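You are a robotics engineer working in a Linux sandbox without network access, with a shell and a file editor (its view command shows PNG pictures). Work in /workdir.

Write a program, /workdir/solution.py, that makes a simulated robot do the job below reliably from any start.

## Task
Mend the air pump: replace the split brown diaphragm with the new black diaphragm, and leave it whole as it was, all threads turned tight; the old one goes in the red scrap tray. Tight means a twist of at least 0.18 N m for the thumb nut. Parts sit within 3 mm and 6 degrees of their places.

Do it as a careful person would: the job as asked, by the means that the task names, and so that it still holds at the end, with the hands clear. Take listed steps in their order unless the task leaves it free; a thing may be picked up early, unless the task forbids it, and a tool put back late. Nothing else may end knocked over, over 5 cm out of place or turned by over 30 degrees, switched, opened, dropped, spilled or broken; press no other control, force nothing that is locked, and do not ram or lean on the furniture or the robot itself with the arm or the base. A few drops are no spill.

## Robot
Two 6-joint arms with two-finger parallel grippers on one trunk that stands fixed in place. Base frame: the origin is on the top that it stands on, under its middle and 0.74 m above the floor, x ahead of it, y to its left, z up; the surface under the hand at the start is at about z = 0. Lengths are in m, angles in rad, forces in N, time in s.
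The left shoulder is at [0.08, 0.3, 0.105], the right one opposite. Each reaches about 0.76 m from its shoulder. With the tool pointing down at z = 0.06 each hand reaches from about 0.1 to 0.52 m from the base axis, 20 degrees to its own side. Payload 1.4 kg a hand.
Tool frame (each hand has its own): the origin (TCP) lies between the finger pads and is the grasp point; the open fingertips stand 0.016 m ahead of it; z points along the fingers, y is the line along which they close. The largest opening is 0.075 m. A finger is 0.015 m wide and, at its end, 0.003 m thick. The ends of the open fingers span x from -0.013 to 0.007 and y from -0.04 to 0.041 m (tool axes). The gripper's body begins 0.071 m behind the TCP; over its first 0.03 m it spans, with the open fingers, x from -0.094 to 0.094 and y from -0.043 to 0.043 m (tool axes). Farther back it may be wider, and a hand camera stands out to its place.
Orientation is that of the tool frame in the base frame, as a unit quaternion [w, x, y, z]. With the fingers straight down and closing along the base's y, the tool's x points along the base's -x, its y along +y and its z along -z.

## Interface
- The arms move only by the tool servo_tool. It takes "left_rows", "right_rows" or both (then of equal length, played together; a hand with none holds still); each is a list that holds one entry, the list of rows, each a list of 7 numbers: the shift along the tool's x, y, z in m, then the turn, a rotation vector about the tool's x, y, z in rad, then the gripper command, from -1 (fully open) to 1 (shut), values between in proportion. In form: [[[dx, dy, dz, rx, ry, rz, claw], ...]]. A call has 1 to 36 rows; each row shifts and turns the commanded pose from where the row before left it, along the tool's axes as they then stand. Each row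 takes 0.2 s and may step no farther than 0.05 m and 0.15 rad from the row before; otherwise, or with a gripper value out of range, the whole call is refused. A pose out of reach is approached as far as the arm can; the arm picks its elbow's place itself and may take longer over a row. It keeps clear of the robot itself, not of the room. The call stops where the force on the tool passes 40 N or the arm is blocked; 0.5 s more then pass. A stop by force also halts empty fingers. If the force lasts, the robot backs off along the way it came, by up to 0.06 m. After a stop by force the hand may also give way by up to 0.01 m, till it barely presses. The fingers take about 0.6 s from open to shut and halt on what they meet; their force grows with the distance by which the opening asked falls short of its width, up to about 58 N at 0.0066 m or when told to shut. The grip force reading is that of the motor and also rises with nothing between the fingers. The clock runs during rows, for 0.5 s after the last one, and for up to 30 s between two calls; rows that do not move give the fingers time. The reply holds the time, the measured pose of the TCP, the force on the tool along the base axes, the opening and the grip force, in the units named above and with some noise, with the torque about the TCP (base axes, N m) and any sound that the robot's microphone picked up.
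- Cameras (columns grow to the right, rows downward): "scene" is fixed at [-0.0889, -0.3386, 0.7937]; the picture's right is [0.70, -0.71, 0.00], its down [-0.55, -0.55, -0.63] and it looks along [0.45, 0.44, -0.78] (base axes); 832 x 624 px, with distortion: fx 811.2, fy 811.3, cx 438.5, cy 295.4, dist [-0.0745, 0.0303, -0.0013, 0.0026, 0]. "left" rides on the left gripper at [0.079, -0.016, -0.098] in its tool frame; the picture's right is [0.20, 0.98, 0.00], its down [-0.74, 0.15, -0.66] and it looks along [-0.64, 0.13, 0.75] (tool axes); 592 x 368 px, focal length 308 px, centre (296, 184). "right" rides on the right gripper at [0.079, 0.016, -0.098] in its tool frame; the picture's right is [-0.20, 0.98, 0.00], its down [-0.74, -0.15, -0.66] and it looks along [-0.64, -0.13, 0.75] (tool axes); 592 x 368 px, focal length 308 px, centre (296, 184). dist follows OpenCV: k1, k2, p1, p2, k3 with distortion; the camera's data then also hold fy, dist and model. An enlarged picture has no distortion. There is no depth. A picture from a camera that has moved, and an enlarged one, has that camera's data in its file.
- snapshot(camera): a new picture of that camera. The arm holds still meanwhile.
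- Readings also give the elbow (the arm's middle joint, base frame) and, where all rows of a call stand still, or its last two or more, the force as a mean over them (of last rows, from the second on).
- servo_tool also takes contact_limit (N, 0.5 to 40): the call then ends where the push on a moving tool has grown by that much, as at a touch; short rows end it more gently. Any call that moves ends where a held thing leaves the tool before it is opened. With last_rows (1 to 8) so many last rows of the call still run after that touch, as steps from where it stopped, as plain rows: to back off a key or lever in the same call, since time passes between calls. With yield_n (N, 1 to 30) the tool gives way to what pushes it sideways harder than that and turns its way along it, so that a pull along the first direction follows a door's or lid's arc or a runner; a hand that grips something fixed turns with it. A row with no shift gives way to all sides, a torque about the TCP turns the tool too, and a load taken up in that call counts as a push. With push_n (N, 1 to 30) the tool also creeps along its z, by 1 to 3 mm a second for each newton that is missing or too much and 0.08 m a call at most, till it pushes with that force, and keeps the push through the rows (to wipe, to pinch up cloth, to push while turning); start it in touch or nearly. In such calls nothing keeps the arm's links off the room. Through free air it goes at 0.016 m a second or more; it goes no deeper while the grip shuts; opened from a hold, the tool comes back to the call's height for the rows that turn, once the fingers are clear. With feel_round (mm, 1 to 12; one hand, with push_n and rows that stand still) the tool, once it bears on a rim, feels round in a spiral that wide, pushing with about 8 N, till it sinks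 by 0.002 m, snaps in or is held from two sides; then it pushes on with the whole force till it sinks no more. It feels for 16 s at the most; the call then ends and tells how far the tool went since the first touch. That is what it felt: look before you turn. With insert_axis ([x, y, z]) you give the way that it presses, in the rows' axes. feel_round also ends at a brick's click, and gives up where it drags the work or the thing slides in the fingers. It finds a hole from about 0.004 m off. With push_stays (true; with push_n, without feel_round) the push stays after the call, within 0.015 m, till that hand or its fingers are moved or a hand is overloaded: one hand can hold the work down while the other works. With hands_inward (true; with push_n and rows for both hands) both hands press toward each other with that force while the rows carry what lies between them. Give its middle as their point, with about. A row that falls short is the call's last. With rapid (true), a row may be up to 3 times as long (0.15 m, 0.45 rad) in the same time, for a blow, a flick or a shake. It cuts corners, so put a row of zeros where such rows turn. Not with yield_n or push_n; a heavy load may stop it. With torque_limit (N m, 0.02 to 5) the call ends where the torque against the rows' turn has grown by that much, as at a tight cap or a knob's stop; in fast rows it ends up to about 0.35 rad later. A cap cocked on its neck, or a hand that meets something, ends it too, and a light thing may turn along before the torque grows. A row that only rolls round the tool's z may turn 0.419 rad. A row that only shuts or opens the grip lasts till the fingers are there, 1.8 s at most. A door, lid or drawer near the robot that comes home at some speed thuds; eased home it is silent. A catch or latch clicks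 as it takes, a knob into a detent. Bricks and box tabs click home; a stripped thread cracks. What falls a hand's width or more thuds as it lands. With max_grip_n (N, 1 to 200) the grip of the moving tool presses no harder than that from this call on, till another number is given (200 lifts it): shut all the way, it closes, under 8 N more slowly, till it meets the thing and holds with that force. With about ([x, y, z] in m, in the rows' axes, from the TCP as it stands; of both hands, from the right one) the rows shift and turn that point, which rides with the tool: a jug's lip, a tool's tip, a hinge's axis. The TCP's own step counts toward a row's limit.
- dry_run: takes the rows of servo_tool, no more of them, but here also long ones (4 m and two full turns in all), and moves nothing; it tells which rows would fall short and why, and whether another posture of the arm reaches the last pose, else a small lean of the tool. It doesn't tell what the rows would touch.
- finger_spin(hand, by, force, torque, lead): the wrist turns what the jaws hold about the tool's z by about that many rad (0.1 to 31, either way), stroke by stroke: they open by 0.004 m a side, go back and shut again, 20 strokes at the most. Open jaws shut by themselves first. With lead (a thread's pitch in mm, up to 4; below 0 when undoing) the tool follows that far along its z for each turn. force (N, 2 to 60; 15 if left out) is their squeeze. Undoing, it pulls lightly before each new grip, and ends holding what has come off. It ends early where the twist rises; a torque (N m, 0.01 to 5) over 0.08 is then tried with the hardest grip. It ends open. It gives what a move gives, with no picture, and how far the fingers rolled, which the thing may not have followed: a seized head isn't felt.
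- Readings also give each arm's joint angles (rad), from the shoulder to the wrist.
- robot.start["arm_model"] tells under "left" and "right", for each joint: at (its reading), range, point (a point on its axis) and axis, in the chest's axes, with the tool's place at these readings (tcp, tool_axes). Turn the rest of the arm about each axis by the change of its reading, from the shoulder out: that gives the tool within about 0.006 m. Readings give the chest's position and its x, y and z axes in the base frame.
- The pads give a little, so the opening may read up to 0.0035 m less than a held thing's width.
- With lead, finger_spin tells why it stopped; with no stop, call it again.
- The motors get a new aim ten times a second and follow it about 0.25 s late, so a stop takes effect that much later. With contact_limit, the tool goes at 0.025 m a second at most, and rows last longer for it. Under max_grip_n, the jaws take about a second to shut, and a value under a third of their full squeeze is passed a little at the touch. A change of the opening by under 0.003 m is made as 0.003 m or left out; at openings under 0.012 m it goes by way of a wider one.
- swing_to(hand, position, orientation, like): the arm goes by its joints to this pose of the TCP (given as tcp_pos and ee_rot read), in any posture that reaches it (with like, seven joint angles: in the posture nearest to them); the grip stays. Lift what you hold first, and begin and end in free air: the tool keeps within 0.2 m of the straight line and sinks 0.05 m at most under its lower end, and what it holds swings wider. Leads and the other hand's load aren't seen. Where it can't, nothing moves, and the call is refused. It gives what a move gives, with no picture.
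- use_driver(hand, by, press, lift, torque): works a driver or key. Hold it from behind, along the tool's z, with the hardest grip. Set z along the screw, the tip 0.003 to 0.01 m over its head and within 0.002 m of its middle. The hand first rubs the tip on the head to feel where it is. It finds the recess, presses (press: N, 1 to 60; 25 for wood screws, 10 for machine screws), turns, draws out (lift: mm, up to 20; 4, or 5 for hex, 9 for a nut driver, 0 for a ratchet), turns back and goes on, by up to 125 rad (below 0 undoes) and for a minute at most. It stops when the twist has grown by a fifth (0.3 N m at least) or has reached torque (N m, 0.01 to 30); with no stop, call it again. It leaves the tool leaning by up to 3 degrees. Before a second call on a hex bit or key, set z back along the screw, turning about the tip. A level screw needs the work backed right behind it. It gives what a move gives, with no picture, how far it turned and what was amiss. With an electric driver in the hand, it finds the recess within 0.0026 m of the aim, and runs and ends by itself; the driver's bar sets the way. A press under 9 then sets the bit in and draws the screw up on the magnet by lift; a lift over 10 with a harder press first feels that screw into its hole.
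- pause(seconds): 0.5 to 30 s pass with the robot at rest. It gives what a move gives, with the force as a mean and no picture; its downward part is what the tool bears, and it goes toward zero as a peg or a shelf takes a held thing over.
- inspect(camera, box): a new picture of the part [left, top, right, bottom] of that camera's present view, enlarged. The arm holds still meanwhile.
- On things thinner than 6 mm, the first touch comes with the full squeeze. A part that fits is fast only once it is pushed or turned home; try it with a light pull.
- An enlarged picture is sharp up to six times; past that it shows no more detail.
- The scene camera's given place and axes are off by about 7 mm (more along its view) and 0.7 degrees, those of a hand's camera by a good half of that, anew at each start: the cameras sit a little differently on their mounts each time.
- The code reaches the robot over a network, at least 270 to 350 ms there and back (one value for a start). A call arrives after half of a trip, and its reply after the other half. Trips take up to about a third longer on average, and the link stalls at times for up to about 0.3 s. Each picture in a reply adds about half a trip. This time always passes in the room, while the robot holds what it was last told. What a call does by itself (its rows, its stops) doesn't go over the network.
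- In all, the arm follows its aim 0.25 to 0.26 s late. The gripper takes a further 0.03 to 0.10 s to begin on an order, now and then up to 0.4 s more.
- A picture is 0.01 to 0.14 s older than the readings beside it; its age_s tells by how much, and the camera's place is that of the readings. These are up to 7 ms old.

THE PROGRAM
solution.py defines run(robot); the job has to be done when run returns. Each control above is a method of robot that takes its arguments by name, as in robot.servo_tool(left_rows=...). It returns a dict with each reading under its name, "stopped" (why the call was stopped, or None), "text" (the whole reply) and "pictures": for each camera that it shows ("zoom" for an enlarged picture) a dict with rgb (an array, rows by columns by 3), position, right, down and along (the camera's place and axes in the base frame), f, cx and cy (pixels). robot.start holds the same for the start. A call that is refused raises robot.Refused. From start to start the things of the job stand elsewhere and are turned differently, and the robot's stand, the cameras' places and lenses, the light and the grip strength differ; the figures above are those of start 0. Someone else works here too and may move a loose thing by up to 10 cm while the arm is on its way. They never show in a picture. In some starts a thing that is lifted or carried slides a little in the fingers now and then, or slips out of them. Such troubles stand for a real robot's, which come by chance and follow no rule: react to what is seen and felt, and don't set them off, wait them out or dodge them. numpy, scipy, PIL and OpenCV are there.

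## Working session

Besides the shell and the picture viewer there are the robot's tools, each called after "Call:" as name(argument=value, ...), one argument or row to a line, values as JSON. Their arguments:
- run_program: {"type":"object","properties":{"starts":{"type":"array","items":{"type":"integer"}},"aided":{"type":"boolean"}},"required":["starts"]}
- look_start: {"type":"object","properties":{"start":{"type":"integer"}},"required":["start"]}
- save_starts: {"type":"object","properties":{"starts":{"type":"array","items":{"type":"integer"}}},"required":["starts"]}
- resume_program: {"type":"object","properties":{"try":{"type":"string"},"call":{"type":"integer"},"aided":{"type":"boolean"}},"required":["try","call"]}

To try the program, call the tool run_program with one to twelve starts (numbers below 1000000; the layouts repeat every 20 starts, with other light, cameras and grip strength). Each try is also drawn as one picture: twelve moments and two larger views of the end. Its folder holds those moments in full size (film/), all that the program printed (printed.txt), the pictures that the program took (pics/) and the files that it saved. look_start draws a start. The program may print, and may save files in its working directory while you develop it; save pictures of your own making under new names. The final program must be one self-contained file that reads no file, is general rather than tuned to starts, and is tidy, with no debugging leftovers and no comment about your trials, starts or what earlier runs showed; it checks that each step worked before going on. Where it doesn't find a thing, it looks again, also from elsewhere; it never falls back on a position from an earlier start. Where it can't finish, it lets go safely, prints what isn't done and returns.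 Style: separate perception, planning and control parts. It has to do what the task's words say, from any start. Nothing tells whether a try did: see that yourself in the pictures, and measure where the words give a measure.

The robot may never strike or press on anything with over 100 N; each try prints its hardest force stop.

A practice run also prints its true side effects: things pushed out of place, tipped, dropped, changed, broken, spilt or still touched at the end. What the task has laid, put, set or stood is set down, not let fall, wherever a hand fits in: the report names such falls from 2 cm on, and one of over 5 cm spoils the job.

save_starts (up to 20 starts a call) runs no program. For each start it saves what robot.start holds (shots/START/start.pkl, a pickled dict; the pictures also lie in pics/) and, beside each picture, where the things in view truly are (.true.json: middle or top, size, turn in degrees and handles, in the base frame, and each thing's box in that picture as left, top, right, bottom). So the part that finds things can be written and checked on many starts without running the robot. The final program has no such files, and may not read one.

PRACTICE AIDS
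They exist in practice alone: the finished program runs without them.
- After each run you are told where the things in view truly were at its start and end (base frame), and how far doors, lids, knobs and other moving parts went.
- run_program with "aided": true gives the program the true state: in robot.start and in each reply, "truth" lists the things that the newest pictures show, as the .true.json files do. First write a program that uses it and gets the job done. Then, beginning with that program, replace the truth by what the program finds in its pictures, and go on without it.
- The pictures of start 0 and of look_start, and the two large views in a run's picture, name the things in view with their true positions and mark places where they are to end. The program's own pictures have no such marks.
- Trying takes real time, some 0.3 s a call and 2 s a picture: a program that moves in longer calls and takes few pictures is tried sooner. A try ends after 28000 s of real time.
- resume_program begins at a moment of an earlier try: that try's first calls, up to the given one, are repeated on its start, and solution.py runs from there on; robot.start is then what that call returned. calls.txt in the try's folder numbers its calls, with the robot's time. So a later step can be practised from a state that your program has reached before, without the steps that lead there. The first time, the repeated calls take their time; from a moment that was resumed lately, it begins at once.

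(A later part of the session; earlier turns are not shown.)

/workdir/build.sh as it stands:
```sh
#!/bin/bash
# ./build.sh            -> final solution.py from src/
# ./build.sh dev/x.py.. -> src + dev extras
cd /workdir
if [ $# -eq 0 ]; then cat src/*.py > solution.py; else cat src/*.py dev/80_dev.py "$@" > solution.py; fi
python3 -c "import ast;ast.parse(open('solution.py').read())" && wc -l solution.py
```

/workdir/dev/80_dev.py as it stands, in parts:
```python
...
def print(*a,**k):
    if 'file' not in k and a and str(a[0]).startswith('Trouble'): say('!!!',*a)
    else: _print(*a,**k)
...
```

```bash
cd /workdir && cat src/50_hand.py src/55_station.py
```

```text
# ======================================================================================
# Control: one hand
# ======================================================================================

class Hand(Arm):
    """Moves one hand by true poses, and looks with its camera."""

    def __init__(self, robot, side):
        super().__init__(side, robot.start)
        self.robot, self.reply = robot, robot.start
        self.claw, self.aim, self.heard = -1.0, None, ""
        self.given_mount, self.looks = inv(self.read) @ View(robot.start["pictures"][side]).given, 1
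        self.mount, self.mounted, self.calibrated, self.grey = self.given_mount, False, False, np.float32([4.9, 0, 0])
        self.load, self.grasp, self.first_grasp, self.partner = None, None, None, None

    def reading(self, name):
        return np.array(self.reply[f"{self.side}_{name}"])

    @property
    def read(self):
        w, x, y, z = self.reading("ee_rot")
        return frame(Rotation.from_quat([x, y, z, w]).as_matrix(), self.reading("tcp_pos"))

    @property
    def pose(self):
        return self.error.true(self.read)

    @property
    def gap(self):
        return float(self.reading("finger_gap"))

    @property
    def empty(self):
        return gripper(self.side, int(self.gap / MM))

    @property
    def body(self):
        return Solid(self.empty.shapes + placed(self.load.shapes, self.grasp)) if self.load else self.empty

    def mask(self, view, margin):
        """The pixels of this hand's view that the two grippers cover."""
        other = placed(self.partner.empty.shapes, self.partner.pose)
        return finger_mask(view, self.gap, margin) | view.mask(clouds(other))

    def picture(self):
        """A picture that is posed by the arm's model."""
        view = View(self.robot.snapshot(camera=self.side)["pictures"][self.side])
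        self.looks += 1
        scatter = difference(self.given_mount, inv(self.read) @ view.given)
        self.given_mount = nudged(self.given_mount, np.clip(scatter, -0.002, 0.002) / min(self.looks, 20))
        read = view.given @ inv(self.given_mount)
        view.pose, view.mount, view.gap = self.error.true(read) @ self.mount, self.mount, self.gap
        doubt = self.error.doubt(read) + np.diag([1.5 * MM] * 3 + [0.008] * 3) ** 2
        view.doubt = carried(doubt, view.eye - view.tool[:3, 3])
        view.covered = self.mask(view, 3)
        return view

    def learn(self, view):
        doubt = carried(view.doubt, view.tool[:3, 3] - view.eye)
        self.error.learn(view.given @ inv(self.given_mount), view.tool, doubt)
        self.base = self.error.base()

    def measure_mount(self):
        """Finds how the camera truly sits from pictures of the fingers; returns whether they showed well enough."""
        views = []
        for gap in (20 * MM, 45 * MM, OPEN):
            self.open(gap)
            views.append(self.picture())
        mount, support = fit_mount(views, self.given_mount)
        self.mounted = support > 0.4
        self.mount = mount if self.mounted else self.mount
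        return self.mounted

    def look(self, board):
        """A picture whose pose is taken from the grid where that shows; the arm's model learns from it."""
        view = self.picture()
        if register(view, board) and self.aim is None:
            self.learn(view)
        self.grey = view.balance(board, self.grey)
        if self.load:
            self.load.pose = view.tool @ self.grasp
        return view

    def close_up(self, view, points):
        """An enlarged picture of what lies round these points, posed like the view just taken."""
        uv = view.project(points)
        half = np.clip(0.65 * (np.ptp(uv, axis=0) / view.size).max(), 0.12, 0.5) * view.size
        middle = np.clip((uv.min(0) + uv.max(0)) / 2, half, view.size - half)
        box = [int(value) for value in np.r_[middle - half, middle + half]]
        zoom = View(self.robot.inspect(camera=self.side, box=box)["pictures"]["zoom"])
        zoom.pose, zoom.grey = view.pose @ inv(view.given) @ zoom.given, view.grey
        zoom.mount = inv(view.tool) @ zoom.pose
        zoom.covered = self.mask(zoom, int(2 * zoom.f / view.f))
        return zoom

    def rows(self, reads, start=None, limits=(0.045, 0.14)):
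        """Rows through poses as they read."""
        rows, here = [], self.read if start is None else start
        for read in reads:
            for pose in between(here, read, *limits):
                step = inv(here) @ pose
                rows.append([float(value) for value in (*step[:3, 3], *rotvec(step[:3, :3]), self.claw)])
                here = pose
        return rows

    def rows_along(self, legs, start=None):
        """Rows through legs of true poses, with a halt between the legs."""
        here, rows = self.read if start is None else start, []
        for leg in legs:
            reads = [self.error.read(pose) for pose in leg]
            rows += self.still(bool(rows)) + self.rows(reads, here)
            here = reads[-1]
        return rows

    def way_to(self, tool):
        """Long rows, for a dry run, that swing over a pose and come down to it."""
        swing = self.swing(self.pose, raised(tool, 0.05))
        poses = [swing[int(k)] for k in np.linspace(0, len(swing) - 1, 9)[1:]] + between(swing[-1], tool, 0.02, 1)
        return self.rows([self.error.read(pose) for pose in poses], limits=(1, 3))

    def is_barred_from(self, tool):
        """Asks the robot whether it would keep the hand from a pose, so as to stay clear of its own body."""
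        return "robot's body" in self.robot.dry_run(**{f"{self.side}_rows": [self.way_to(tool)]})["text"]

    def still(self, count=1):
        return [[0.0] * 6 + [float(self.claw)]] * count

    def send(self, rows, **options):
        """Plays rows; returns why they were stopped, if they were. A stop takes the load off both arms' joints."""
        for first in range(0, len(rows), 36):
            self.reply = self.robot.servo_tool(**{f"{self.side}_rows": [rows[first:first + 36]]}, **options)
            if self.reply["stopped"]:
                self.aim = self.partner.aim = None
            for sound in re.findall(r"heard:.*\b(pop|snap)\b", self.reply["text"]):
                self.heard = self.partner.heard = sound
            if self.load and (self.gap < 6 * MM or "left the tool" in (self.reply["stopped"] or "")):
                raise Lost(self.load, f"has slipped out of the {self.side} hand")
            if self.reply["stopped"]:
                return self.reply["stopped"]
        return None

    def follow(self, legs, tolerance=5 * MM):
        """Goes along legs of poses, corrects what is left beyond the tolerance and makes sure of being there."""
        target = legs[-1][-1]
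        for _ in range(4):
            stopped = self.send(self.rows_along(legs))
            off = difference(self.pose, target)
            left = max(norm(off[:3]), 0.05 * norm(off[3:]))
            blocked = stopped or left > 0.06 or left > 0.025 and norm(self.reading("ft_force")) > 10
            if blocked or left < tolerance:
                break
            legs = [between(self.pose, target, 0.01, 0.1)]
        if blocked or left > tolerance + 3 * MM:
            self.mishaps.append(target)
            raise Trouble(f"the {self.side} hand does not get to its place ({stopped or 'it falls short'})")

    def move(self, target, tolerance=5 * MM, step=0.012):
        self.follow([between(self.pose, target, step, 0.1)], tolerance)

    def sink(self, depth, step=4 * MM):
        """Goes straight down, whether or not something stops the hand on the way."""
        self.send(self.rows_along([between(self.pose, raised(self.pose, -depth), step, 0.1)]))

    def turn(self, pivot, angle, rise=0.0, **options):
        """Turns about the vertical through a point in one quick stroke; returns why that was stopped, if it was."""
        start, shares = self.pose, np.linspace(0, 1, int(abs(angle) / (17 * DEG)) + 2)[1:]
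        reads = [self.error.read(raised(about(pivot, UP * angle * share) @ start, rise * share)) for share in shares]
        return self.send(self.rows(reads, limits=(0.1, 0.4)), rapid=True, **options)

    def exert(self, force=ZERO, point=ZERO, at=None):
        """Loads the joints so that the tool, held where it is or at a read pose, exerts this force at a point."""
        aim = self.kinematics.loaded(self.read if at is None else at, force, point)
        start, self.aim = self.read if self.aim is None else self.aim, aim
        return self.send(self.rows([aim], start, (8 * MM, 0.05)) + self.still(2))

    def relax(self):
        if self.aim is not None:
            self.exert()
            self.aim = None

    def open(self, gap):
        self.claw, self.load = 1 - 2 * min(gap, OPEN) / OPEN, None
        self.send(self.still())
        if self.gap > gap + 6 * MM:
            self.open(OPEN)
            raise Trouble(f"something is between the fingers of the {self.side} hand")

    def shut(self, force):
        self.claw = 1.0
        self.send(self.still(), max_grip_n=force)


# ======================================================================================
# Control: getting the hands about, and keeping track of the things
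# ======================================================================================

class Station:
    """The two hands at the bench."""

    def __init__(self, robot):
        self.robot, self.bench, self.current, self.recent = robot, Bench(), None, []
        self.hands = left, right = Hand(robot, "left"), Hand(robot, "right")
        left.partner, right.partner = right, left

    def lying(self, *left_out):
        return self.bench.loose(*left_out, *(hand.load for hand in self.hands))

    def obstacles(self, *left_out):
        held = [hand.load for hand in self.hands if hand.load]
        return [] if self.bench.board is None else surroundings(self.bench, self.hands, *left_out, *held)

    def way(self, hand, goal):
        obstacles = self.obstacles() + [Solid(placed(hand.partner.body.shapes, hand.partner.pose), 0.015)]
        return route(hand, hand.body, hand.pose, goal, obstacles)

    def travel(self, hand, goal, tolerance=8 * MM):
        legs = self.way(hand, goal)
        if legs is None:
            hand.mishaps.append(goal)
            raise Trouble(f"there is no clear way for the {hand.side} hand")
        hand.follow(legs, tolerance)

    def lift_clear(self, hand):
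        clear = lifted(hand, hand.body, hand.pose, CRUISE)
        if clear is not None and clear[2, 3] > hand.pose[2, 3] + 5 * MM:
            hand.send(hand.rows_along([between(hand.pose, clear, 0.01, 0.1)]))

    def is_resting(self, hand):
        return norm(difference(hand.pose, rest_pose(hand, self.bench.board))[:3]) < 0.04

    def rest(self, hand):
        """Takes a hand to its resting place; if the other one is in the way, that one goes first."""
        goal, other = rest_pose(hand, self.bench.board), hand.partner
        if not self.is_resting(hand):
            if not self.is_resting(other) and self.way(hand, goal) is None:
                self.travel(other, rest_pose(other, self.bench.board), 0.02)
            self.travel(hand, goal, 0.02)

    def rest_both(self):
        for hand in sorted(self.hands, key=lambda hand: hand is not self.current):
            self.rest(hand)

    def use(self, hand):
        """Gives a hand the bench to itself."""
        if hand is self.current and not self.is_resting(hand.partner):
            self.rest(hand)
        self.rest(hand.partner)
        self.current = hand

    def nearest_hand(self, point):
        return min(self.hands,
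                   key=lambda hand: norm(hand.base - point) - 0.1 * (hand is self.current) + 0.3 * bool(hand.load))

    def calibrate(self, hand):
        """Learns how the hand's camera sits and where the board lies before it."""
        bench = self.bench
        self.use(hand)
        for tool in survey_poses(hand):
            self.travel(hand, tool, 0.02)
            if not hand.mounted and not hand.measure_mount():
                continue
            view = hand.picture()
            expected, board = view.tool, find_board(view)
            if board is not None:
                if bench.board is None:
                    off = difference(view.tool, expected)
                    bench.board = flat(*off[:2]) @ about(view.tool[:3, 3], UP * off[5] / 2) @ board
                view.pose = bench.board @ inv(board) @ view.pose
                hand.learn(view)
                hand.grey, hand.calibrated = view.balance(bench.board, hand.grey), True
                self.recent.append(view)
                return self.look_ahead(hand)
        raise Trouble(f"the {hand.side} hand's camera does not make out the board")

    def look_ahead(self, hand):
        """Looks between the two arms as well; with one look alone, a far reach could mistake the grid's squares."""
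        for _ in self.hover(self.bench.board[:3, 3] * [1, 0, 0], hand=hand):
            self.recent += self.views(hand)

    def views(self, hand, points=None):
        """A picture, and a close-up of the points if there are any."""
        view = hand.look(self.bench.board)
        return [view] if points is None else [view, hand.close_up(view, points)]

    def hover(self, point, back=0.03, hand=None):
        """Takes a hand to one vantage on a point after the other, and yields it there."""
        hand = hand or self.nearest_hand(point)
        self.use(hand)
        for tool in vantages(hand, hand.body, point, self.bench.board, self.obstacles(), back):
            self.travel(hand, tool)
            yield hand

    def lookouts(self, part):
        """Views from ever more places, beginning where a part was last seen."""
        near = (self.current.pose if part.pose is None else part.pose)[:3, 3] * [1, 1, 0]
        spots = [apply(self.bench.board, [x, y, 0]) for x in (-0.27, -0.09, 0.09, 0.27) for y in (-0.16, 0.04)]
        for spot in [near] * (part.pose is not None) + sorted(spots, key=lambda spot: norm(spot - near)):
            for hand in self.hover(spot):
                self.recent += self.views(hand)
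                yield self.recent[-1]

    def examine(self, part, point):
        """Looks at a point from two sides, and places the part if it shows there."""
        bench, close_ups = self.bench, []
        ring = point + Cylinder.spokes(HEADINGS[::3]) * (np.abs(part.kind.footprint).max() + 0.025)
        for hand in self.hover(point, 0.03 if part.period else 0.08):
            view, close_up = self.views(hand, ring)
            self.recent.append(view)
            close_ups.append(close_up)
        sighting = close_ups and (search(close_ups, part, bench) or search(close_ups[::-1], part, bench))
        if sighting:
            part.place(sighting.pose)
            if part.seat is not None and not bench.pump.lost and is_on_pins(part, inv(bench.pump.pose) @ part.pose):
                part.sits, part.astray = inv(bench.pump.pose) @ part.pose, False

    def find(self, part):
        """Follows up whatever looks like a lost part; the poorer leads wait till the whole bench has been seen."""
        lookouts, pending, tried, seen = self.lookouts(part), [], [], 0
        while part.lost:
            pending += [(score - 0.2 * sum(norm(point - other) < 0.03 for other in tried), point)
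                        for view in self.recent[seen:] for score, point in leads(view, part, self.bench)]
            pending = [(score, point) for score, point in pending if not tried or norm(point - tried[-1]) > 0.03]
            seen, (score, point) = len(self.recent), max(pending, key=lambda lead: lead[0], default=(0, None))
            if score > 0.55 and len(tried) < 10 or next(lookouts, None) is None:
                if point is None or len(tried) > 16:
                    raise Trouble(f"the {part.name} cannot be found")
                tried.append(point)
                self.examine(part, point)
                if part.lost and score > 0.7:
                    self.current.mishaps.append(self.current.pose)

    def forget(self, part):
        """Gives up what is known of a part's place, and the pictures from before."""
        for hand in self.hands:
            if hand.load is part:
                hand.load = None
        part.pose, part.sits, part.lost, self.recent = self.bench.pose_of(part), None, True, []
        part.astray = part.seat is not None

    def confirm(self, views, part):
        """Measures a loose part, or the pump, which should be where it was last seen."""
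        sighting = sight_again(views, part, self.bench)
        if sighting is None:
            raise Lost(part)
        if norm(sighting.pose[:3, 3] - part.pose[:3, 3]) > 0.012:
            raise Lost(part, "has moved")
        part.place(sighting.pose)

    def measure(self, views, part):
        """Measures a part where it lies, or where it sits on the pump."""
        bench = self.bench
        if part.sits is None:
            return self.confirm(views, part)
        self.confirm(views, bench.pump)
        sighting = sight_seated(views, part, bench)
        if sighting is None:
            raise Lost(part)
        part.sits = inv(bench.pump.pose) @ sighting.pose

    def glance(self, hand, part):
        """Measures a part from where the hand is, unless it lies mostly hidden from there."""
        views = self.views(hand)
        if part.sits is not None or Likeness(views, part, self.bench)(part.pose)[1].max() > 0.35:
            self.measure(views, part)

    def views_of(self, part):
        """Takes a hand over a part, and returns what it sees there from two sides."""
        views = [self.views(hand)[0] for hand in self.hover(self.bench.pose_of(part)[:3, 3])]
        if not views:
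            raise Trouble(f"the {part.name} is out of the hands' sight")
        return views
```

```bash
cd /workdir && cat src/57_skills.py
```

```text
# ======================================================================================
# Control: taking, setting down and fitting parts
# ======================================================================================

SLACK = 4 * MM  # how far above its place a part may be let go


class Handling(Station):

    def holder(self, part):
        return next((hand for hand in self.hands if hand.load is part), None)

    def approach(self, hand, part, tool):
        """Brings the open fingers round a part, from above and by sight, to about this pose."""
        bench, gap = self.bench, min(part.kind.width + PLAY, OPEN)
        anchor = bench.pose_of(part)

        def aim():
            pose = bench.pose_of(part)
            if part.period:
                return pose @ inv(anchor) @ tool
            return flat(*(apply(pose, part.kind.pinch) - apply(anchor, part.kind.pinch))) @ tool

        if abs(hand.gap - gap) > 3 * MM:
            self.lift_clear(hand)
            hand.open(gap)
        self.travel(hand, raised(tool, 0.05 if hand.room(raised(tool, 0.05)) > 0 else 0.03))
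        for height, tolerance in ((0.022, 2 * MM), (0, 1.5 * MM)):
            self.glance(hand, part)
            hand.move(raised(aim(), height), tolerance)
        self.glance(hand, part)
        if norm(difference(hand.pose, aim())[:3]) > 1.5 * MM:
            hand.move(aim(), 1.5 * MM)

    def grip(self, hand, part, force):
        hand.shut(force)
        if not 0.3 * part.kind.width < hand.gap < 1.1 * part.kind.width + 2 * MM:
            raise Trouble(f"the fingers have not got hold of the {part.name}")

    def take(self, hand, part, pose):
        """From now on the gripped part, which is at this pose, goes with the hand."""
        hand.load, hand.grasp = part, inv(hand.pose) @ pose
        hand.grasp[1, 3] -= apply(hand.grasp, part.kind.pinch)[1]
        hand.first_grasp = hand.grasp
        part.pose, part.sits = pose, None

    def check_hold(self, hand, points=None):
        """Sees how the load sits in the fingers, and returns the views."""
        part = hand.load
        own = apply(hand.pose @ hand.grasp, edge_points(part.shapes))
        views = self.views(hand, None if points is None else np.r_[own, points])
        tool = views[0].tool
        steady, slipped = (sight_held(views, part, tool, hand.first_grasp, hand.gap, slip) for slip in (False, True))
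        if slipped.good and slipped.found > 1.25 * steady.found:
            hand.grasp = hand.first_grasp = inv(tool) @ slipped.pose @ hand.first_grasp
        elif steady.good:
            hand.grasp = inv(tool) @ steady.pose @ hand.first_grasp
        part.pose = tool @ hand.grasp
        return views

    def seize(self, part, plan):
        hand, bench = plan.arm, self.bench
        self.use(hand)
        spin = inv(bench.pose_of(part)) @ plan.pick.pose
        self.approach(hand, part, plan.pick.tool)
        self.grip(hand, part, part.kind.grip)
        hand.look(bench.board)
        self.take(hand, part, bench.pose_of(part) @ spin)
        return hand

    def pick(self, part, plan):
        rise, hand = pick_rise(part), self.seize(part, plan)
        hand.move(raised(hand.pose, rise), step=6 * MM)
        self.check_hold(hand)

    def peek(self, hand, tool, points):
        """Views of the points from beside a pose, if the load would hide them from there."""
        if in_sight(hand, hand.body, tool, points) > 0.25:
            return None
        self.travel(hand, beside(hand, hand.body, tool, points, self.obstacles()))
        return self.views(hand, points)

    def set_down(self, hand, reach, rise):
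        """Lowers the load till it stands, and lets go."""
        self.use(hand)
        part, above = hand.load, raised(reach.tool, rise)
        patch = apply(reach.pose, part.kind.footprint + 0.012 * np.sign(part.kind.footprint))
        if views := self.peek(hand, above, patch):
            self.check_place(part, views, patch)
        self.travel(hand, above)
        self.check_place(part, self.check_hold(hand), patch)
        tool = reach.pose @ inv(hand.grasp)
        if hand.room(tool) < -0.03 or headroom(hand.empty, raised(tool, SLACK), self.obstacles()) < -2 * MM:
            raise Trouble(f"the {part.name} has shifted in the fingers")
        hand.move(raised(tool, 6 * MM), 2 * MM)
        hand.sink(hand.pose[2, 3] - tool[2, 3] + 1.5 * MM)
        if part.period and not is_upright(reach.pose):
            self.slide_out(hand)
        elif 20 * DEG < tilt_of(reach.pose) < 70 * DEG:
            self.tip_upright(hand, reach.pose)
        hand.open(part.kind.width + PLAY)
        part.place(reach.pose)
        part.astray = False
        hand.move(raised(hand.pose, 0.03))

    def slide_out(self, hand):
        """Presses a rolled part onto its edge, so that it rolls on in a light grip, and draws the fingers off it."""
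        hand.shut(4)
        hand.sink(0.025, 2 * MM)
        hand.open(hand.gap + PLAY / 2)
        back = flat(*unit(hand.pose[:2, 2]) * -0.035, 4 * MM) @ hand.pose
        hand.send(hand.rows_along([between(hand.pose, back, 5 * MM, 0.1)]))

    def tip_upright(self, hand, pose):
        """Rolls a tilted part over the edge that it stands on, so that it swivels in a light grip."""
        part, start = hand.load, hand.pose
        points = apply(pose, edge_points(part.shapes, 1 * MM))
        edge, pinch = points[points[:, 2].argmin()], apply(pose, part.kind.pinch)
        turn = unit(np.cross(pose[:3, 2], UP)) * tilt_of(pose)
        shifts = [apply(about(edge, turn * share), pinch) - pinch - 3 * MM * UP for share in np.linspace(0, 0.9, 10)]
        hand.shut(4)
        hand.send(hand.rows_along([[flat(*shift) @ start for shift in shifts]]))

    def check_place(self, load, views, patch):
        """Makes sure that the tray is under a part that goes into it, and that any other place is still bare."""
        if norm(patch.mean(0) - self.bench.tray.pose[:3, 3]) < 0.03:
            self.confirm(views, self.bench.tray)
        elif part := intruder(views[0], patch, self.bench, load):
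            raise Lost(part, "has moved")

    def plan(self, part, goal_for, spares=(), anyhow=False):
        """How to take a part to a goal: by its usual grasp, else by the first of the spare ones that serves.

        To take it `anyhow` is to grip it as if it stood upright.
        """
        obstacles, model = self.obstacles(part), self.bench.stand_in(part) if anyhow else part
        plans = (plan for pinch in [part.kind.pinch] + [(x * MM, 0, z * MM) for x, z in spares]
                 for plan in plan_transfers(self.hands, model, pinch, goal_for, self.bench, obstacles, self.current))
        return next((plan for plan in islice(plans, 40) if not plan.arm.is_barred_from(plan.pick.tool)), None)

    def reach_for(self, hand, goal):
        best = partial(choose, hand, hand.load, hand.grasp, goal, self.bench.board, self.obstacles())
        return best() or best(SLACK)

    def park(self, part, onward=None):
        """Takes a part, if it is not yet held, and sets it down in a free place, as upright as may be."""
        board, obstacles, stood = self.bench.board, self.obstacles(part), is_upright(self.bench.pose_of(part))
        relay = onward and relay_goal(self.bench, part, self.hands, onward, obstacles)
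        goals = {hand: relay or parking_goal(self.bench, part, [hand]) for hand in self.hands}

        def goal_for(hand, grasp):
            if part.period:
                return rolling_goal(goals[hand], part, grasp)
            return righting_goal(goals[hand], part, hand, grasp, board, obstacles)

        if not self.holder(part):
            spares = part.kind.spares
            plan = self.plan(part, goal_for, spares) or self.plan(part, goal_for, spares, anyhow=True)
            if plan is None:
                raise Lost(part, "seems to lie where no hand can move it")
            self.pick(part, plan)
        hand = self.holder(part)
        goal = goal_for(hand, hand.grasp)
        reach = self.reach_for(hand, goal) or self.reach_for(hand, replace(goal, suits=None))
        if reach is None:
            raise Trouble(f"the {hand.side} hand has no place for the {part.name}")
        self.set_down(hand, reach, goal.rise)
        if stood and is_upright(reach.pose):
            self.confirm(self.views(hand), part)
        else:
            self.forget(part)
            self.find(part)

    def fetch(self, part, goal_of):
        """Gets a part into a hand that can take it to a goal, by way of the other hand if need be."""
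        for _ in range(12):
            hand, goal = self.holder(part), goal_of(self.bench, part)
            if hand:
                if reach := self.reach_for(hand, goal):
                    return hand, reach, goal.rise
                self.park(part, goal)
            elif not is_upright(self.bench.pose_of(part)):
                self.park(part)
            elif plan := self.plan(part, lambda hand, grasp: goal):
                self.pick(part, plan)
            else:
                self.park(part, goal)
        raise Trouble(f"no hand can bring the {part.name} to its place")

    def line_up(self, hand, part, reach):
        """Holds the load just over its pins, and measures both; returns its seat in the pump's frame."""
        self.use(hand)
        bench = self.bench
        seat, aside = inv(bench.pump.pose) @ reach.pose, None
        if part is bench.cover:
            chassis = apply(bench.pump.pose, edge_points(BLOCK, 0.02))
            aside = self.peek(hand, raised(reach.tool, part.kind.rise), chassis)
        if aside:
            self.confirm(aside, bench.pump)
        for height in np.unique([max(part.kind.rise, part.kind.entry + 0.02), part.kind.entry + 0.012])[::-1]:
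            tool = raised(bench.pump.pose @ seat, height) @ inv(hand.grasp)
            if height > part.kind.entry + 0.015:
                self.travel(hand, tool if hand.room(tool) > 0 else raised(reach.tool, part.kind.rise), 2 * MM)
            else:
                hand.move(tool, 1.5 * MM, 6 * MM)
            pins = apply(bench.pump.pose @ seat, part.kind.footprint + UP * part.kind.entry)
            views = self.check_hold(hand, pins)
            if not aside:
                self.confirm(views, bench.pump)
            if part.kind is NUT:
                part.seat = sight_stud(views, part, bench)
                seat[:2, 3] = part.seat[:2, 3]
        return seat

    def feel_height(self, hand, nut, goal):
        """Rests the nut on top of its stud, which tells what a picture cannot: how far it is from the camera."""
        aside = flat(*hand.pose[:2, 1] * 4.5 * MM) @ goal
        hand.move(raised(aside, nut.kind.entry + 5 * MM) @ inv(hand.grasp), 1.2 * MM)
        hand.sink((hand.pose @ hand.grasp)[2, 3] - goal[2, 3] - nut.kind.entry + 6 * MM, 1.5 * MM)
        view = self.check_hold(hand)[0]
        ray, error = nut.pose[:3, 3] - view.eye, goal[2, 3] + nut.kind.entry - nut.pose[2, 3]
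        if error > 3 * MM:
            raise Lost(self.bench.pump, "has no stud where the nut came down")
        nut.pose = flat(*ray / ray[2] * error) @ nut.pose
        hand.grasp = hand.first_grasp = inv(view.tool) @ nut.pose

    def engage(self, hand, part, reach):
        """Sets the load on its pins, trying again beside the spot till it is seen to sink onto them."""
        seat, entry, pressed, touched = self.line_up(hand, part, reach), part.kind.entry, 0.0, False
        if part.kind is NUT:
            self.feel_height(hand, part, self.bench.pump.pose @ seat)
            touched = True
        for _ in range(10):
            goal = self.bench.pump.pose @ seat
            off = difference(goal, part.pose)
            if off[2] < entry - 2 * MM and norm(off[:2]) < 2.5 * MM:
                return goal
            astray = norm(off[:2]) + abs(off[5]) * part.kind.footprint[:, 0].max() * 0.5 * bool(part.period)
            over = off[2] < entry + 5 * MM
            depth = entry - 4.5 * MM if over and (astray < 2 * MM or touched) else entry + 2.5 * MM
            top = max(entry + 5 * MM, off[2]) + pressed
            legs = [] if over and astray < 0.6 * MM and not touched else [[raised(goal, top) @ inv(hand.grasp)]]
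            last = legs[0][0] if legs else hand.pose
            legs.append(between(last, raised(last, depth + pressed - (top if legs else off[2])), 1.2 * MM, 0.1))
            hand.send(hand.rows_along(legs))
            touched = depth < entry
            if touched and off[2] < entry + 1 * MM:
                self.check_hold(hand)
            else:
                hand.look(self.bench.board)
            pressed = max(0.0, part.pose[2, 3] - goal[2, 3] - depth) if touched else 0.0
        hand.move(raised(hand.pose, 0.015))
        raise Trouble(f"the {part.name} does not go onto its pins")

    def let_go(self, hand, part):
        """Leaves the load on the pump."""
        hand.open(part.kind.width + PLAY)
        part.sits, part.astray = part.seat, False
        self.check_seat(hand, part)

    def check_seat(self, hand, part):
        """Lifts the hand off a part on the pump, and looks how that sits."""
        hand.move(raised(hand.pose, 0.03))
        self.measure(self.views(hand, apply(self.bench.pose_of(part), edge_points(part.shapes))), part)
        if not is_seated(part):
            raise Trouble(f"the {part.name} does not sit in its place")
```

```bash
cd /workdir && grep -n '#' solution.py | grep -v '====' | cut -c1-170; grep -n 'print(' solution.py; grep -n -i 'truth\|open(\"\|pickle\|start [0-9]\|trial\|layout\|debug\|TODO' solution.py; python3 lint.py; awk 'length>120' solution.py | wc -l
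```

```text
39:# Geometry: poses are 4 x 4 matrices
128:# Perception: pictures, and the board's grid as a calibration plate
361:# Perception: fitting the edges of known shapes to pictures
529:# Perception: the board
533:BOARD_YAW = -90 * DEG  # its long side faces the robot, more or less
567:# Perception: the hand's own fingers
570:# A finger's outline in the tool's frame, with y counted outward from its pad.
610:# Perception: the parts, in millimetres, each with its origin under its middle
639:    patches: dict  # its shapes by colour; the first colour is the one that is searched for
640:    period: float  # the turn after which it looks the same again; 0 if it is round
641:    tilts: tuple = (0,)  # at which it may lie
642:    pinch: tuple = (0, 0, 0)  # the point between the pads
645:    entry: float = 0  # the height over its seat at which its holes meet their pins
646:    rise: float = 0  # the height over its seat at which it is clear of the pump
647:    slants: tuple = (0,)  # the pitches, in degrees, at which it may be propped on something
648:    spares: tuple = ()  # other points, as x and z in millimetres, at which it can be pinched where room is short
649:    tipping: float = 0  # the tilt from which a round part still settles on its base
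650:    fallen: float = 0  # the tilt at which it comes to lie otherwise
798:# Perception: finding the parts
801:TOES = 0.115  # how far ahead the robot's feet reach
802:LEAFLET = 0.2  # how far behind the board's middle the leaflet, with its pictures of the parts, begins at the latest
1126:# Planning: the arm's kinematics and how far its true pose lies from its readings
1129:WRIST = np.array([-0.044, 0, -0.1])  # a point on the axis about which the hand rolls, in the tool's frame
1275:# Planning: keeping clear
1280:LEANS = {1: 50 * DEG, -1: 35 * DEG}  # how far the hand can lean, onto its camera or onto its back, just over a top
1380:# Planning: where the hands look from, take the parts and put them
1383:PLAY = 16 * MM  # how much wider than a part the fingers open
1640:# Planning: turning a nut, and holding the pump down while the other hand pulls
1759:# Control: one hand
1951:# Control: getting the hands about, and keeping track of the things
2132:# Control: taking, setting down and fitting parts
2135:SLACK = 4 * MM  # how far above its place a part may be let go
2400:# Control: the job
2404:THREAD = 6 * MM  # how far a nut goes up before it is free
2405:TIGHT = 0.23  # the twist asked for, 0.18 N m, with a margin for the doubt in the readings
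653:    def footprint(self):
2735:            print(f"Trouble: {trouble}.")
2793:    print(f"Not done: {'; '.join(undone)}." if undone else "The pump is mended.")
852:            trial = (flat(*step) if axis < 3 else about(apply(pose, self.middle), step * 2 / extent)) @ pose
853:            score = self.score(trial)
855:                pose, best = trial, score
unused globals []
unused attrs []
unknown attrs []
lines 2793 over 120: 0
0grep: warning: stray \ before "
```

```bash
cd /workdir && cat src/25_fingers.py src/30_parts.py
```

```text
# ======================================================================================
# Perception: the hand's own fingers
# ======================================================================================

# A finger's outline in the tool's frame, with y counted outward from its pad.
FINGER = np.array([(-66, 3.2, -50), (-4.5, -0.5, 16), (5.2, 0, 16), (5.4, 2.8, 16), (6, 7.5, -12), (6, 24.4, -52),
                   (7, 25, -65), (6, 0, -65), (-80, 3, -65), (-80, 25, -65)]) * MM
FINGER_FACES = [(8, 1, 2, 7), (2, 3, 4, 5, 6, 7), (6, 7, 8, 9)]
FINGER_EDGES = [(0, 1), (2, 3), (3, 4), (4, 5)]
FINGERTIP = 16 * MM
OPEN = 75 * MM


def fingers(gap):
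    return [(FINGER + [0, gap / 2, 0]) * [1, side, 1] for side in (-1, 1)]


def finger_mask(view, gap, margin):
    """The pixels that the gripper covers."""
    mask = np.zeros(view.rgb.shape[:2], np.uint8)
    faces = [finger[list(face)] for finger in fingers(gap) for face in FINGER_FACES]
    faces.append(np.array([(12, -60, -66), (12, 60, -66), (-60, 60, -75), (-60, -60, -75)]) * MM)
    for face in faces:
        cv2.fillPoly(mask, [np.round(view.project(apply(view.tool, face))).astype(np.int32)], 1)
    return cv2.dilate(mask, cv2.getStructuringElement(cv2.MORPH_ELLIPSE, (2 * margin + 1,) * 2))


def fit_mount(views, given):
    """The camera's true pose in the tool's frame, from the empty fingers' outlines, and how well they fit."""
    def shapes(view):
        return [Wire([finger[list(edge)] for finger in fingers(view.gap) for edge in FINGER_EDGES])]

    views = [copy(view) for view in views]
    for view in views:
        view.pose, view.covered = given, np.zeros_like(view.covered)
    starts = [flat(x * MM, y * MM, z * MM) for x in (-5, 0, 5) for y in (-4, 0, 4) for z in (-6, 0, 6)]
    spread = [5 * MM] * 3 + [0.006] * 3
    start = max((Fit(views[:1], shapes, np.eye(4), spread, start=start, reaches=(5, 3, 2, 1)) for start in starts),
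                key=lambda fit: fit.support).pose
    fit = Fit(views, shapes, np.eye(4), spread, start=start)
    return inv(fit.pose) @ given, fit.support


# ======================================================================================
# Perception: the parts, in millimetres, each with its origin under its middle
# ======================================================================================

BLACK = (-5.0, -0.95), (-0.15, 0.15), (-0.16, 0.22)
BLUE = (-3.0, -0.15), (-0.5, -0.08), (0.05, 0.45)
BRASS = (-2.6, 0.3), (0.05, 0.55), (-2.5, -0.55)
BROWN = (-3.0, -0.1), (0.19, 0.8), (-0.65, -0.03)
RED = (-2.4, 0.2), (0.45, 2.0), (-0.3, 0.25)
TAN = (-3.0, -0.3), (0.13, 0.48), (-0.62, -0.2)

BLOCK = [Box((-77.5, -27.7, 0), (77.5, 27.7, 21))]
STUDS = [Cylinder(x, 3, 22, 66) for x in (-66, 66)] + [Cylinder(x, 2, 67) for x in (-66, 66)]
STUD = [Cylinder(0, 3, 1, 8), Cylinder(0, 2, 9)]
WORKS = [Cylinder(-44, 6, 22, 38), Cylinder(-44, 2.7, 38, 48), Box((22, -19, 22), (52, 19, 30)),
         Box((27, -10, 30), (47, 10, 34))]
BOSS = [Cylinder(-12, 10.5, 22, 29.5), Cylinder(-12, 9.1, 31)]
CUP = [Cylinder(0, 13.9, 0, 12), Cylinder(0, 10.5, 0), Cylinder(0, 2.5, 14, 25), Cylinder(0, 1.5, 26)]
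BAR = [Box((-50, -9, 0), (30, 9, 8)), Cylinder(-41, 3.3, 8), Cylinder(-9, 3.3, 8)]
MAGNET = [Box((30, -9, 0), (50, 9, 9))]
HOOD = [Box((-77.7, -27.9, 0), (77.7, 27.9, 35.6)), Cylinder(-66, 3.7, 36), Cylinder(66, 3.7, 36)]
HOLLOW = [Box((-74.7, -24.9, 0), (74.7, 24.9, 30))]
KNOB = [Cylinder(0, 7.5, 0, 5), Cylinder(0, 12.4, 5, 16), Cylinder(0, 3.1, 16)]
WALL = [Box((41.5, -44, 0), (44, 44, 21), sharp=False), Wire(np.array([[(44, -34, 21), (44, 34, 21)]]) * MM)]
DISH = sum((placed(WALL, flat(yaw=k * np.pi / 2)) for k in range(4)), [Box((-42, -42, 0), (42, 42, 4), sharp=False)])


@dataclass(eq=False)
class Kind:
    """How a part looks and how it is handled."""
    patches: dict  # its shapes by colour; the first colour is the one that is searched for
    period: float  # the turn after which it looks the same again; 0 if it is round
    tilts: tuple = (0,)  # at which it may lie
    pinch: tuple = (0, 0, 0)  # the point between the pads
    width: float = 0
    grip: float = 0
    entry: float = 0  # the height over its seat at which its holes meet their pins
    rise: float = 0  # the height over its seat at which it is clear of the pump
    slants: tuple = (0,)  # the pitches, in degrees, at which it may be propped on something
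    spares: tuple = ()  # other points, as x and z in millimetres, at which it can be pinched where room is short
    tipping: float = 0  # the tilt from which a round part still settles on its base
    fallen: float = 0  # the tilt at which it comes to lie otherwise

    @cached_property
    def footprint(self):
        return np.unique(edge_points(sum(self.patches.values(), []), 0.012).round(3) * [1, 1, 0], axis=0)


NUT = Kind({BRASS: KNOB}, 0, (0, 46 * DEG, 90 * DEG, np.pi), (0, 0, 10.5 * MM), 25 * MM, 30, 9 * MM, 22 * MM,
           spares=((0, 4), (0, 7)), tipping=28 * DEG, fallen=90 * DEG)
COVER = Kind({BROWN: HOOD}, np.pi, (0, 90 * DEG), (0, 0, 18 * MM), 56 * MM, 20, 12 * MM, 54 * MM, (0, 18, -18),
             ((0, 31), (30, 24), (-30, 24)))
LEVER = Kind({BLACK: MAGNET, None: BAR}, 2 * np.pi, (0,), (15 * MM, 0, 4 * MM), 18 * MM, 20, 11 * MM, 35 * MM,
             (0, 14, -14, 30, -30), ((-2, 4), (36, 4), (-22, 4)))
NEW = Kind({BLACK: CUP}, 0, (0, 28 * DEG, 90 * DEG, 131 * DEG), (0, 0, 6 * MM), 28 * MM, 15, 9 * MM, 35 * MM,
           spares=((0, 2), (0, -1)), tipping=64 * DEG, fallen=131 * DEG)
OLD = replace(NEW, patches={TAN: CUP})
TRAY = Kind({RED: DISH}, np.pi / 2)
CHASSIS = Kind({BLUE: BLOCK}, 2 * np.pi)


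class Part:
    """A thing that lies at a pose, sits on the pump, or is in a hand.

    `seat` is its place on the pump and `sits` where it is there, both in the pump's frame. A part is `lost` while its
    pose is only a guess, and `astray` from when it gets lost till it is set down again.
    """

    def __init__(self, name, kind, seat=None, sits=False):
        self.name, self.kind, self.seat = name, kind, seat
        self.pose, self.sits, self.lost, self.astray = None, seat if sits else None, not sits, False

    @property
    def patches(self):
        return self.kind.patches

    @property
    def shapes(self):
        return [shape for shapes in self.kind.patches.values() for shape in shapes]

    @property
    def period(self):
        return self.kind.period

    def place(self, pose):
        """Takes a new pose, or among those that look the same the one that is turned least from the last."""
        if self.period and self.pose is not None:
            pose = pose @ flat(yaw=-self.period * np.round(wrap(yaw_of(pose) - yaw_of(self.pose)) / self.period))
        self.pose, self.sits, self.lost = pose, None, False

    def resting(self, tilt=0.0):
        """Its pose when it lies over the origin; a long part tilts about its length."""
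        pose = frame(rot([tilt, 0, 0] if self.period else [0, tilt, 0]))
        return raised(pose, -apply(pose, edge_points(self.shapes))[:, 2].min())


class Bench:
    """What is known of the board and the things on it."""

    def __init__(self):
        self.board = None
        self.nuts = [Part(f"thumb nut {k}", NUT, flat(x * MM, 0, 58 * MM), sits=True) for k, x in ((1, -66), (2, 66))]
        self.cover = Part("cover", COVER, flat(z=22 * MM), sits=True)
        self.lever = Part("lever", LEVER, flat(-3 * MM, 0, 38 * MM), sits=True)
        self.old = Part("old diaphragm", OLD, flat(-12 * MM, 0, 22 * MM), sits=True)
        self.new = Part("new diaphragm", NEW, self.old.seat)
        self.tray = Part("scrap tray", TRAY)
        self.pump = Pump(self)
        self.parts = [self.pump, self.tray, *self.nuts, self.cover, self.lever, self.old, self.new]

    def pose_of(self, part):
        return part.pose if part.sits is None else self.pump.pose @ part.sits

    def stand_in(self, part):
        """An upright part that fills about the same place as this one."""
        pose, other = self.pose_of(part), Part(part.name, part.kind)
        lowest = apply(pose, edge_points(part.shapes))[:, 2].min()
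        other.place(flat(*apply(pose, part.kind.pinch)[:2], lowest, yaw_of(pose)) @ flat(-part.kind.pinch[0]))
        return other

    def loose(self, *left_out):
        """The other things whose places are known; what sits on the pump counts with it."""
        return [part for part in self.parts if part not in left_out and part.sits is None and not part.lost]

    def things(self, *left_out):
        return [placed(part.shapes_without(left_out) if part is self.pump else part.shapes, part.pose)
                for part in self.loose(*left_out)]

    def others(self, *left_out):
        return [shape for shapes in self.things(*left_out) for shape in shapes]

    def twins(self, part):
        """The shapes that have a part's colour but belong to other things."""
        known = self.loose(part) + self.pump.members([part]) * (not self.pump.lost and part is not self.pump)
        return [shape for other in known for colour in set(other.kind.patches) & set(part.patches) - {None}
                for shape in placed(other.kind.patches[colour], self.pose_of(other))]

    def levels(self, points, *left_out):
        """The heights of what lies under these points."""
        eye = points.mean(0) + 20 * UP
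        first = hits(eye, points * [1, 1, 0] - eye, placed(BOARD, self.board) + self.others(*left_out))
        return eye[2] * (1 - np.minimum(first, 1))


class Pump(Part):
    """The chassis with whatever sits on it; the nuts, which go up and down, do not count as its edges."""

    def __init__(self, bench):
        super().__init__("pump", CHASSIS)
        self.bench = bench

    @property
    def closed(self):
        return self.bench.cover.sits is not None

    @property
    def patches(self):
        return {BROWN: placed(HOOD, self.bench.cover.sits)} if self.closed else self.kind.patches

    @property
    def period(self):
        return np.pi if self.closed else self.kind.period

    @property
    def shapes(self):
        return self.shapes_without(())

    def place(self, pose):
        """Where it turns out that its coil is at the other end, the outer parts keep their places in the room."""
        before = self.pose
        super().place(pose)
        if before is not None and self.pose[:3, 0] @ before[:3, 0] < 0:
            for part in (*self.bench.nuts, self.bench.cover):
                part.seat = flat(yaw=np.pi) @ part.seat

    def members(self, left_out):
        """The parts on the pump that are not hidden under the cover."""
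        bench = self.bench
        inner = [bench.lever, bench.old, bench.new] if not self.closed or bench.cover in left_out else []
        return [part for part in (*bench.nuts, bench.cover, *inner) if part.sits is not None and part not in left_out]

    def shapes_without(self, left_out):
        members, shapes = self.members(left_out), BLOCK + STUDS
        if self.bench.cover not in members:
            shapes = shapes + WORKS + (BOSS if self.bench.old.sits is None and self.bench.new.sits is None else [])
        return shapes + [shape for part in members for shape in placed(part.shapes, part.sits, part.kind is not NUT)]
```

```bash
cd /workdir && sed -i 's/trial = (flat/candidate = (flat/; s/self.score(trial)/self.score(candidate)/; s/pose, best = trial, score/pose, best = candidate, score/' src/32_find.py && grep -n 'candidate' src/32_find.py; ls runs/076_start158 ; head -5 runs/076_start158/calls.txt; grep -c . runs/076_start158/calls.txt; grep -i 'snap\b\|heard' runs/076_start158/calls.txt | grep -v snapshot | head; cat /tmp/all.txt; cat dev/full.py; cat st.sh
```

```text
58:            candidate = (flat(*step) if axis < 3 else about(apply(pose, self.middle), step * 2 / extent)) @ pose
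59:            score = self.score(candidate)
61:                pose, best = candidate, score
calls.txt
events.pkl
film
film.png
pics
printed.txt
solution.py
step0.ck
step1.ck
step10.ck
step11.ck
step12.ck
step13.ck
step14.ck
step15.ck
step16.ck
step17.ck
step18.ck
step19.ck
step2.ck
step3.ck
step4.ck
step5.ck
step6.ck
step7.ck
step8.ck
step9.ck
trace.txt
1 3.4 s servo_tool
2 6.3 s servo_tool
3 7.9 s servo_tool
4 8.3 s snapshot
5 9.8 s servo_tool
945
def run(robot): main(robot)
#!/bin/bash
# st.sh RUN : trouble summary of all starts in a run (S=1: with steps)
for d in /workdir/runs/${1}*; do echo "## $(basename $d) $(grep -c '=== STEP' $d/trace.txt) steps"; 
awk -v S=$S '/=== STEP/{st=$0; sub(/ \|.*/,"",st); sub(/=== STEP /,"#",st); if(S)print st} /!!!|CRASH|=== END|Error|Refused/{ s=st; sub(/^ *[0-9]+ +/,"",s); if(/=== END/||S)print; else print $0" <"s">" }' $d/trace.txt | sed 's/  */ /g; s/!!! Trouble: //; s/ the / /g' | cut -c1-${W:-150} | head -${N:-14}; done
```

```bash
cd /workdir && for i in $(seq 1 56); do pgrep -f hs.py >/dev/null || break; sleep 10; done; cat /tmp/all.txt
```

```text
0 ok 28s picks 7 
1 ok 27s picks 7 
2 ok 27s picks 7 
3 ok 29s picks 7 
4 ok 30s picks 7 
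5 ok 34s picks 8 
6 ok 34s picks 8 
7 ok 29s picks 7 
8 ok 29s picks 7 
9 ok 38s picks 8 
10 ok 27s picks 7 
11 ok 34s picks 9 
12 ok 23s picks 7 
13 ok 40s picks 9 
14 ok 29s picks 7 
15 ok 30s picks 7 
16 ok 29s picks 7 
17 ok 28s picks 7 
18 ok 29s picks 7 
19 ok 28s picks 7 
```

```bash
cd /workdir && ./build.sh dev/full.py && cat src/*.py > ck/src_079.py && python3 -c "
import importlib.util,sys
s=importlib.util.spec_from_file_location('s','solution.py');m=importlib.util.module_from_spec(s);sys.modules['s']=m;s.loader.exec_module(m);print(m.run)"; tail -3 solution.py
```

```text
2919 solution.py
<function run at 0x7f8102aa7e20>
        def persistent_load(s,n): return globals()[n]
    return U(open(path,'rb')).load()
def run(robot): main(robot)
```

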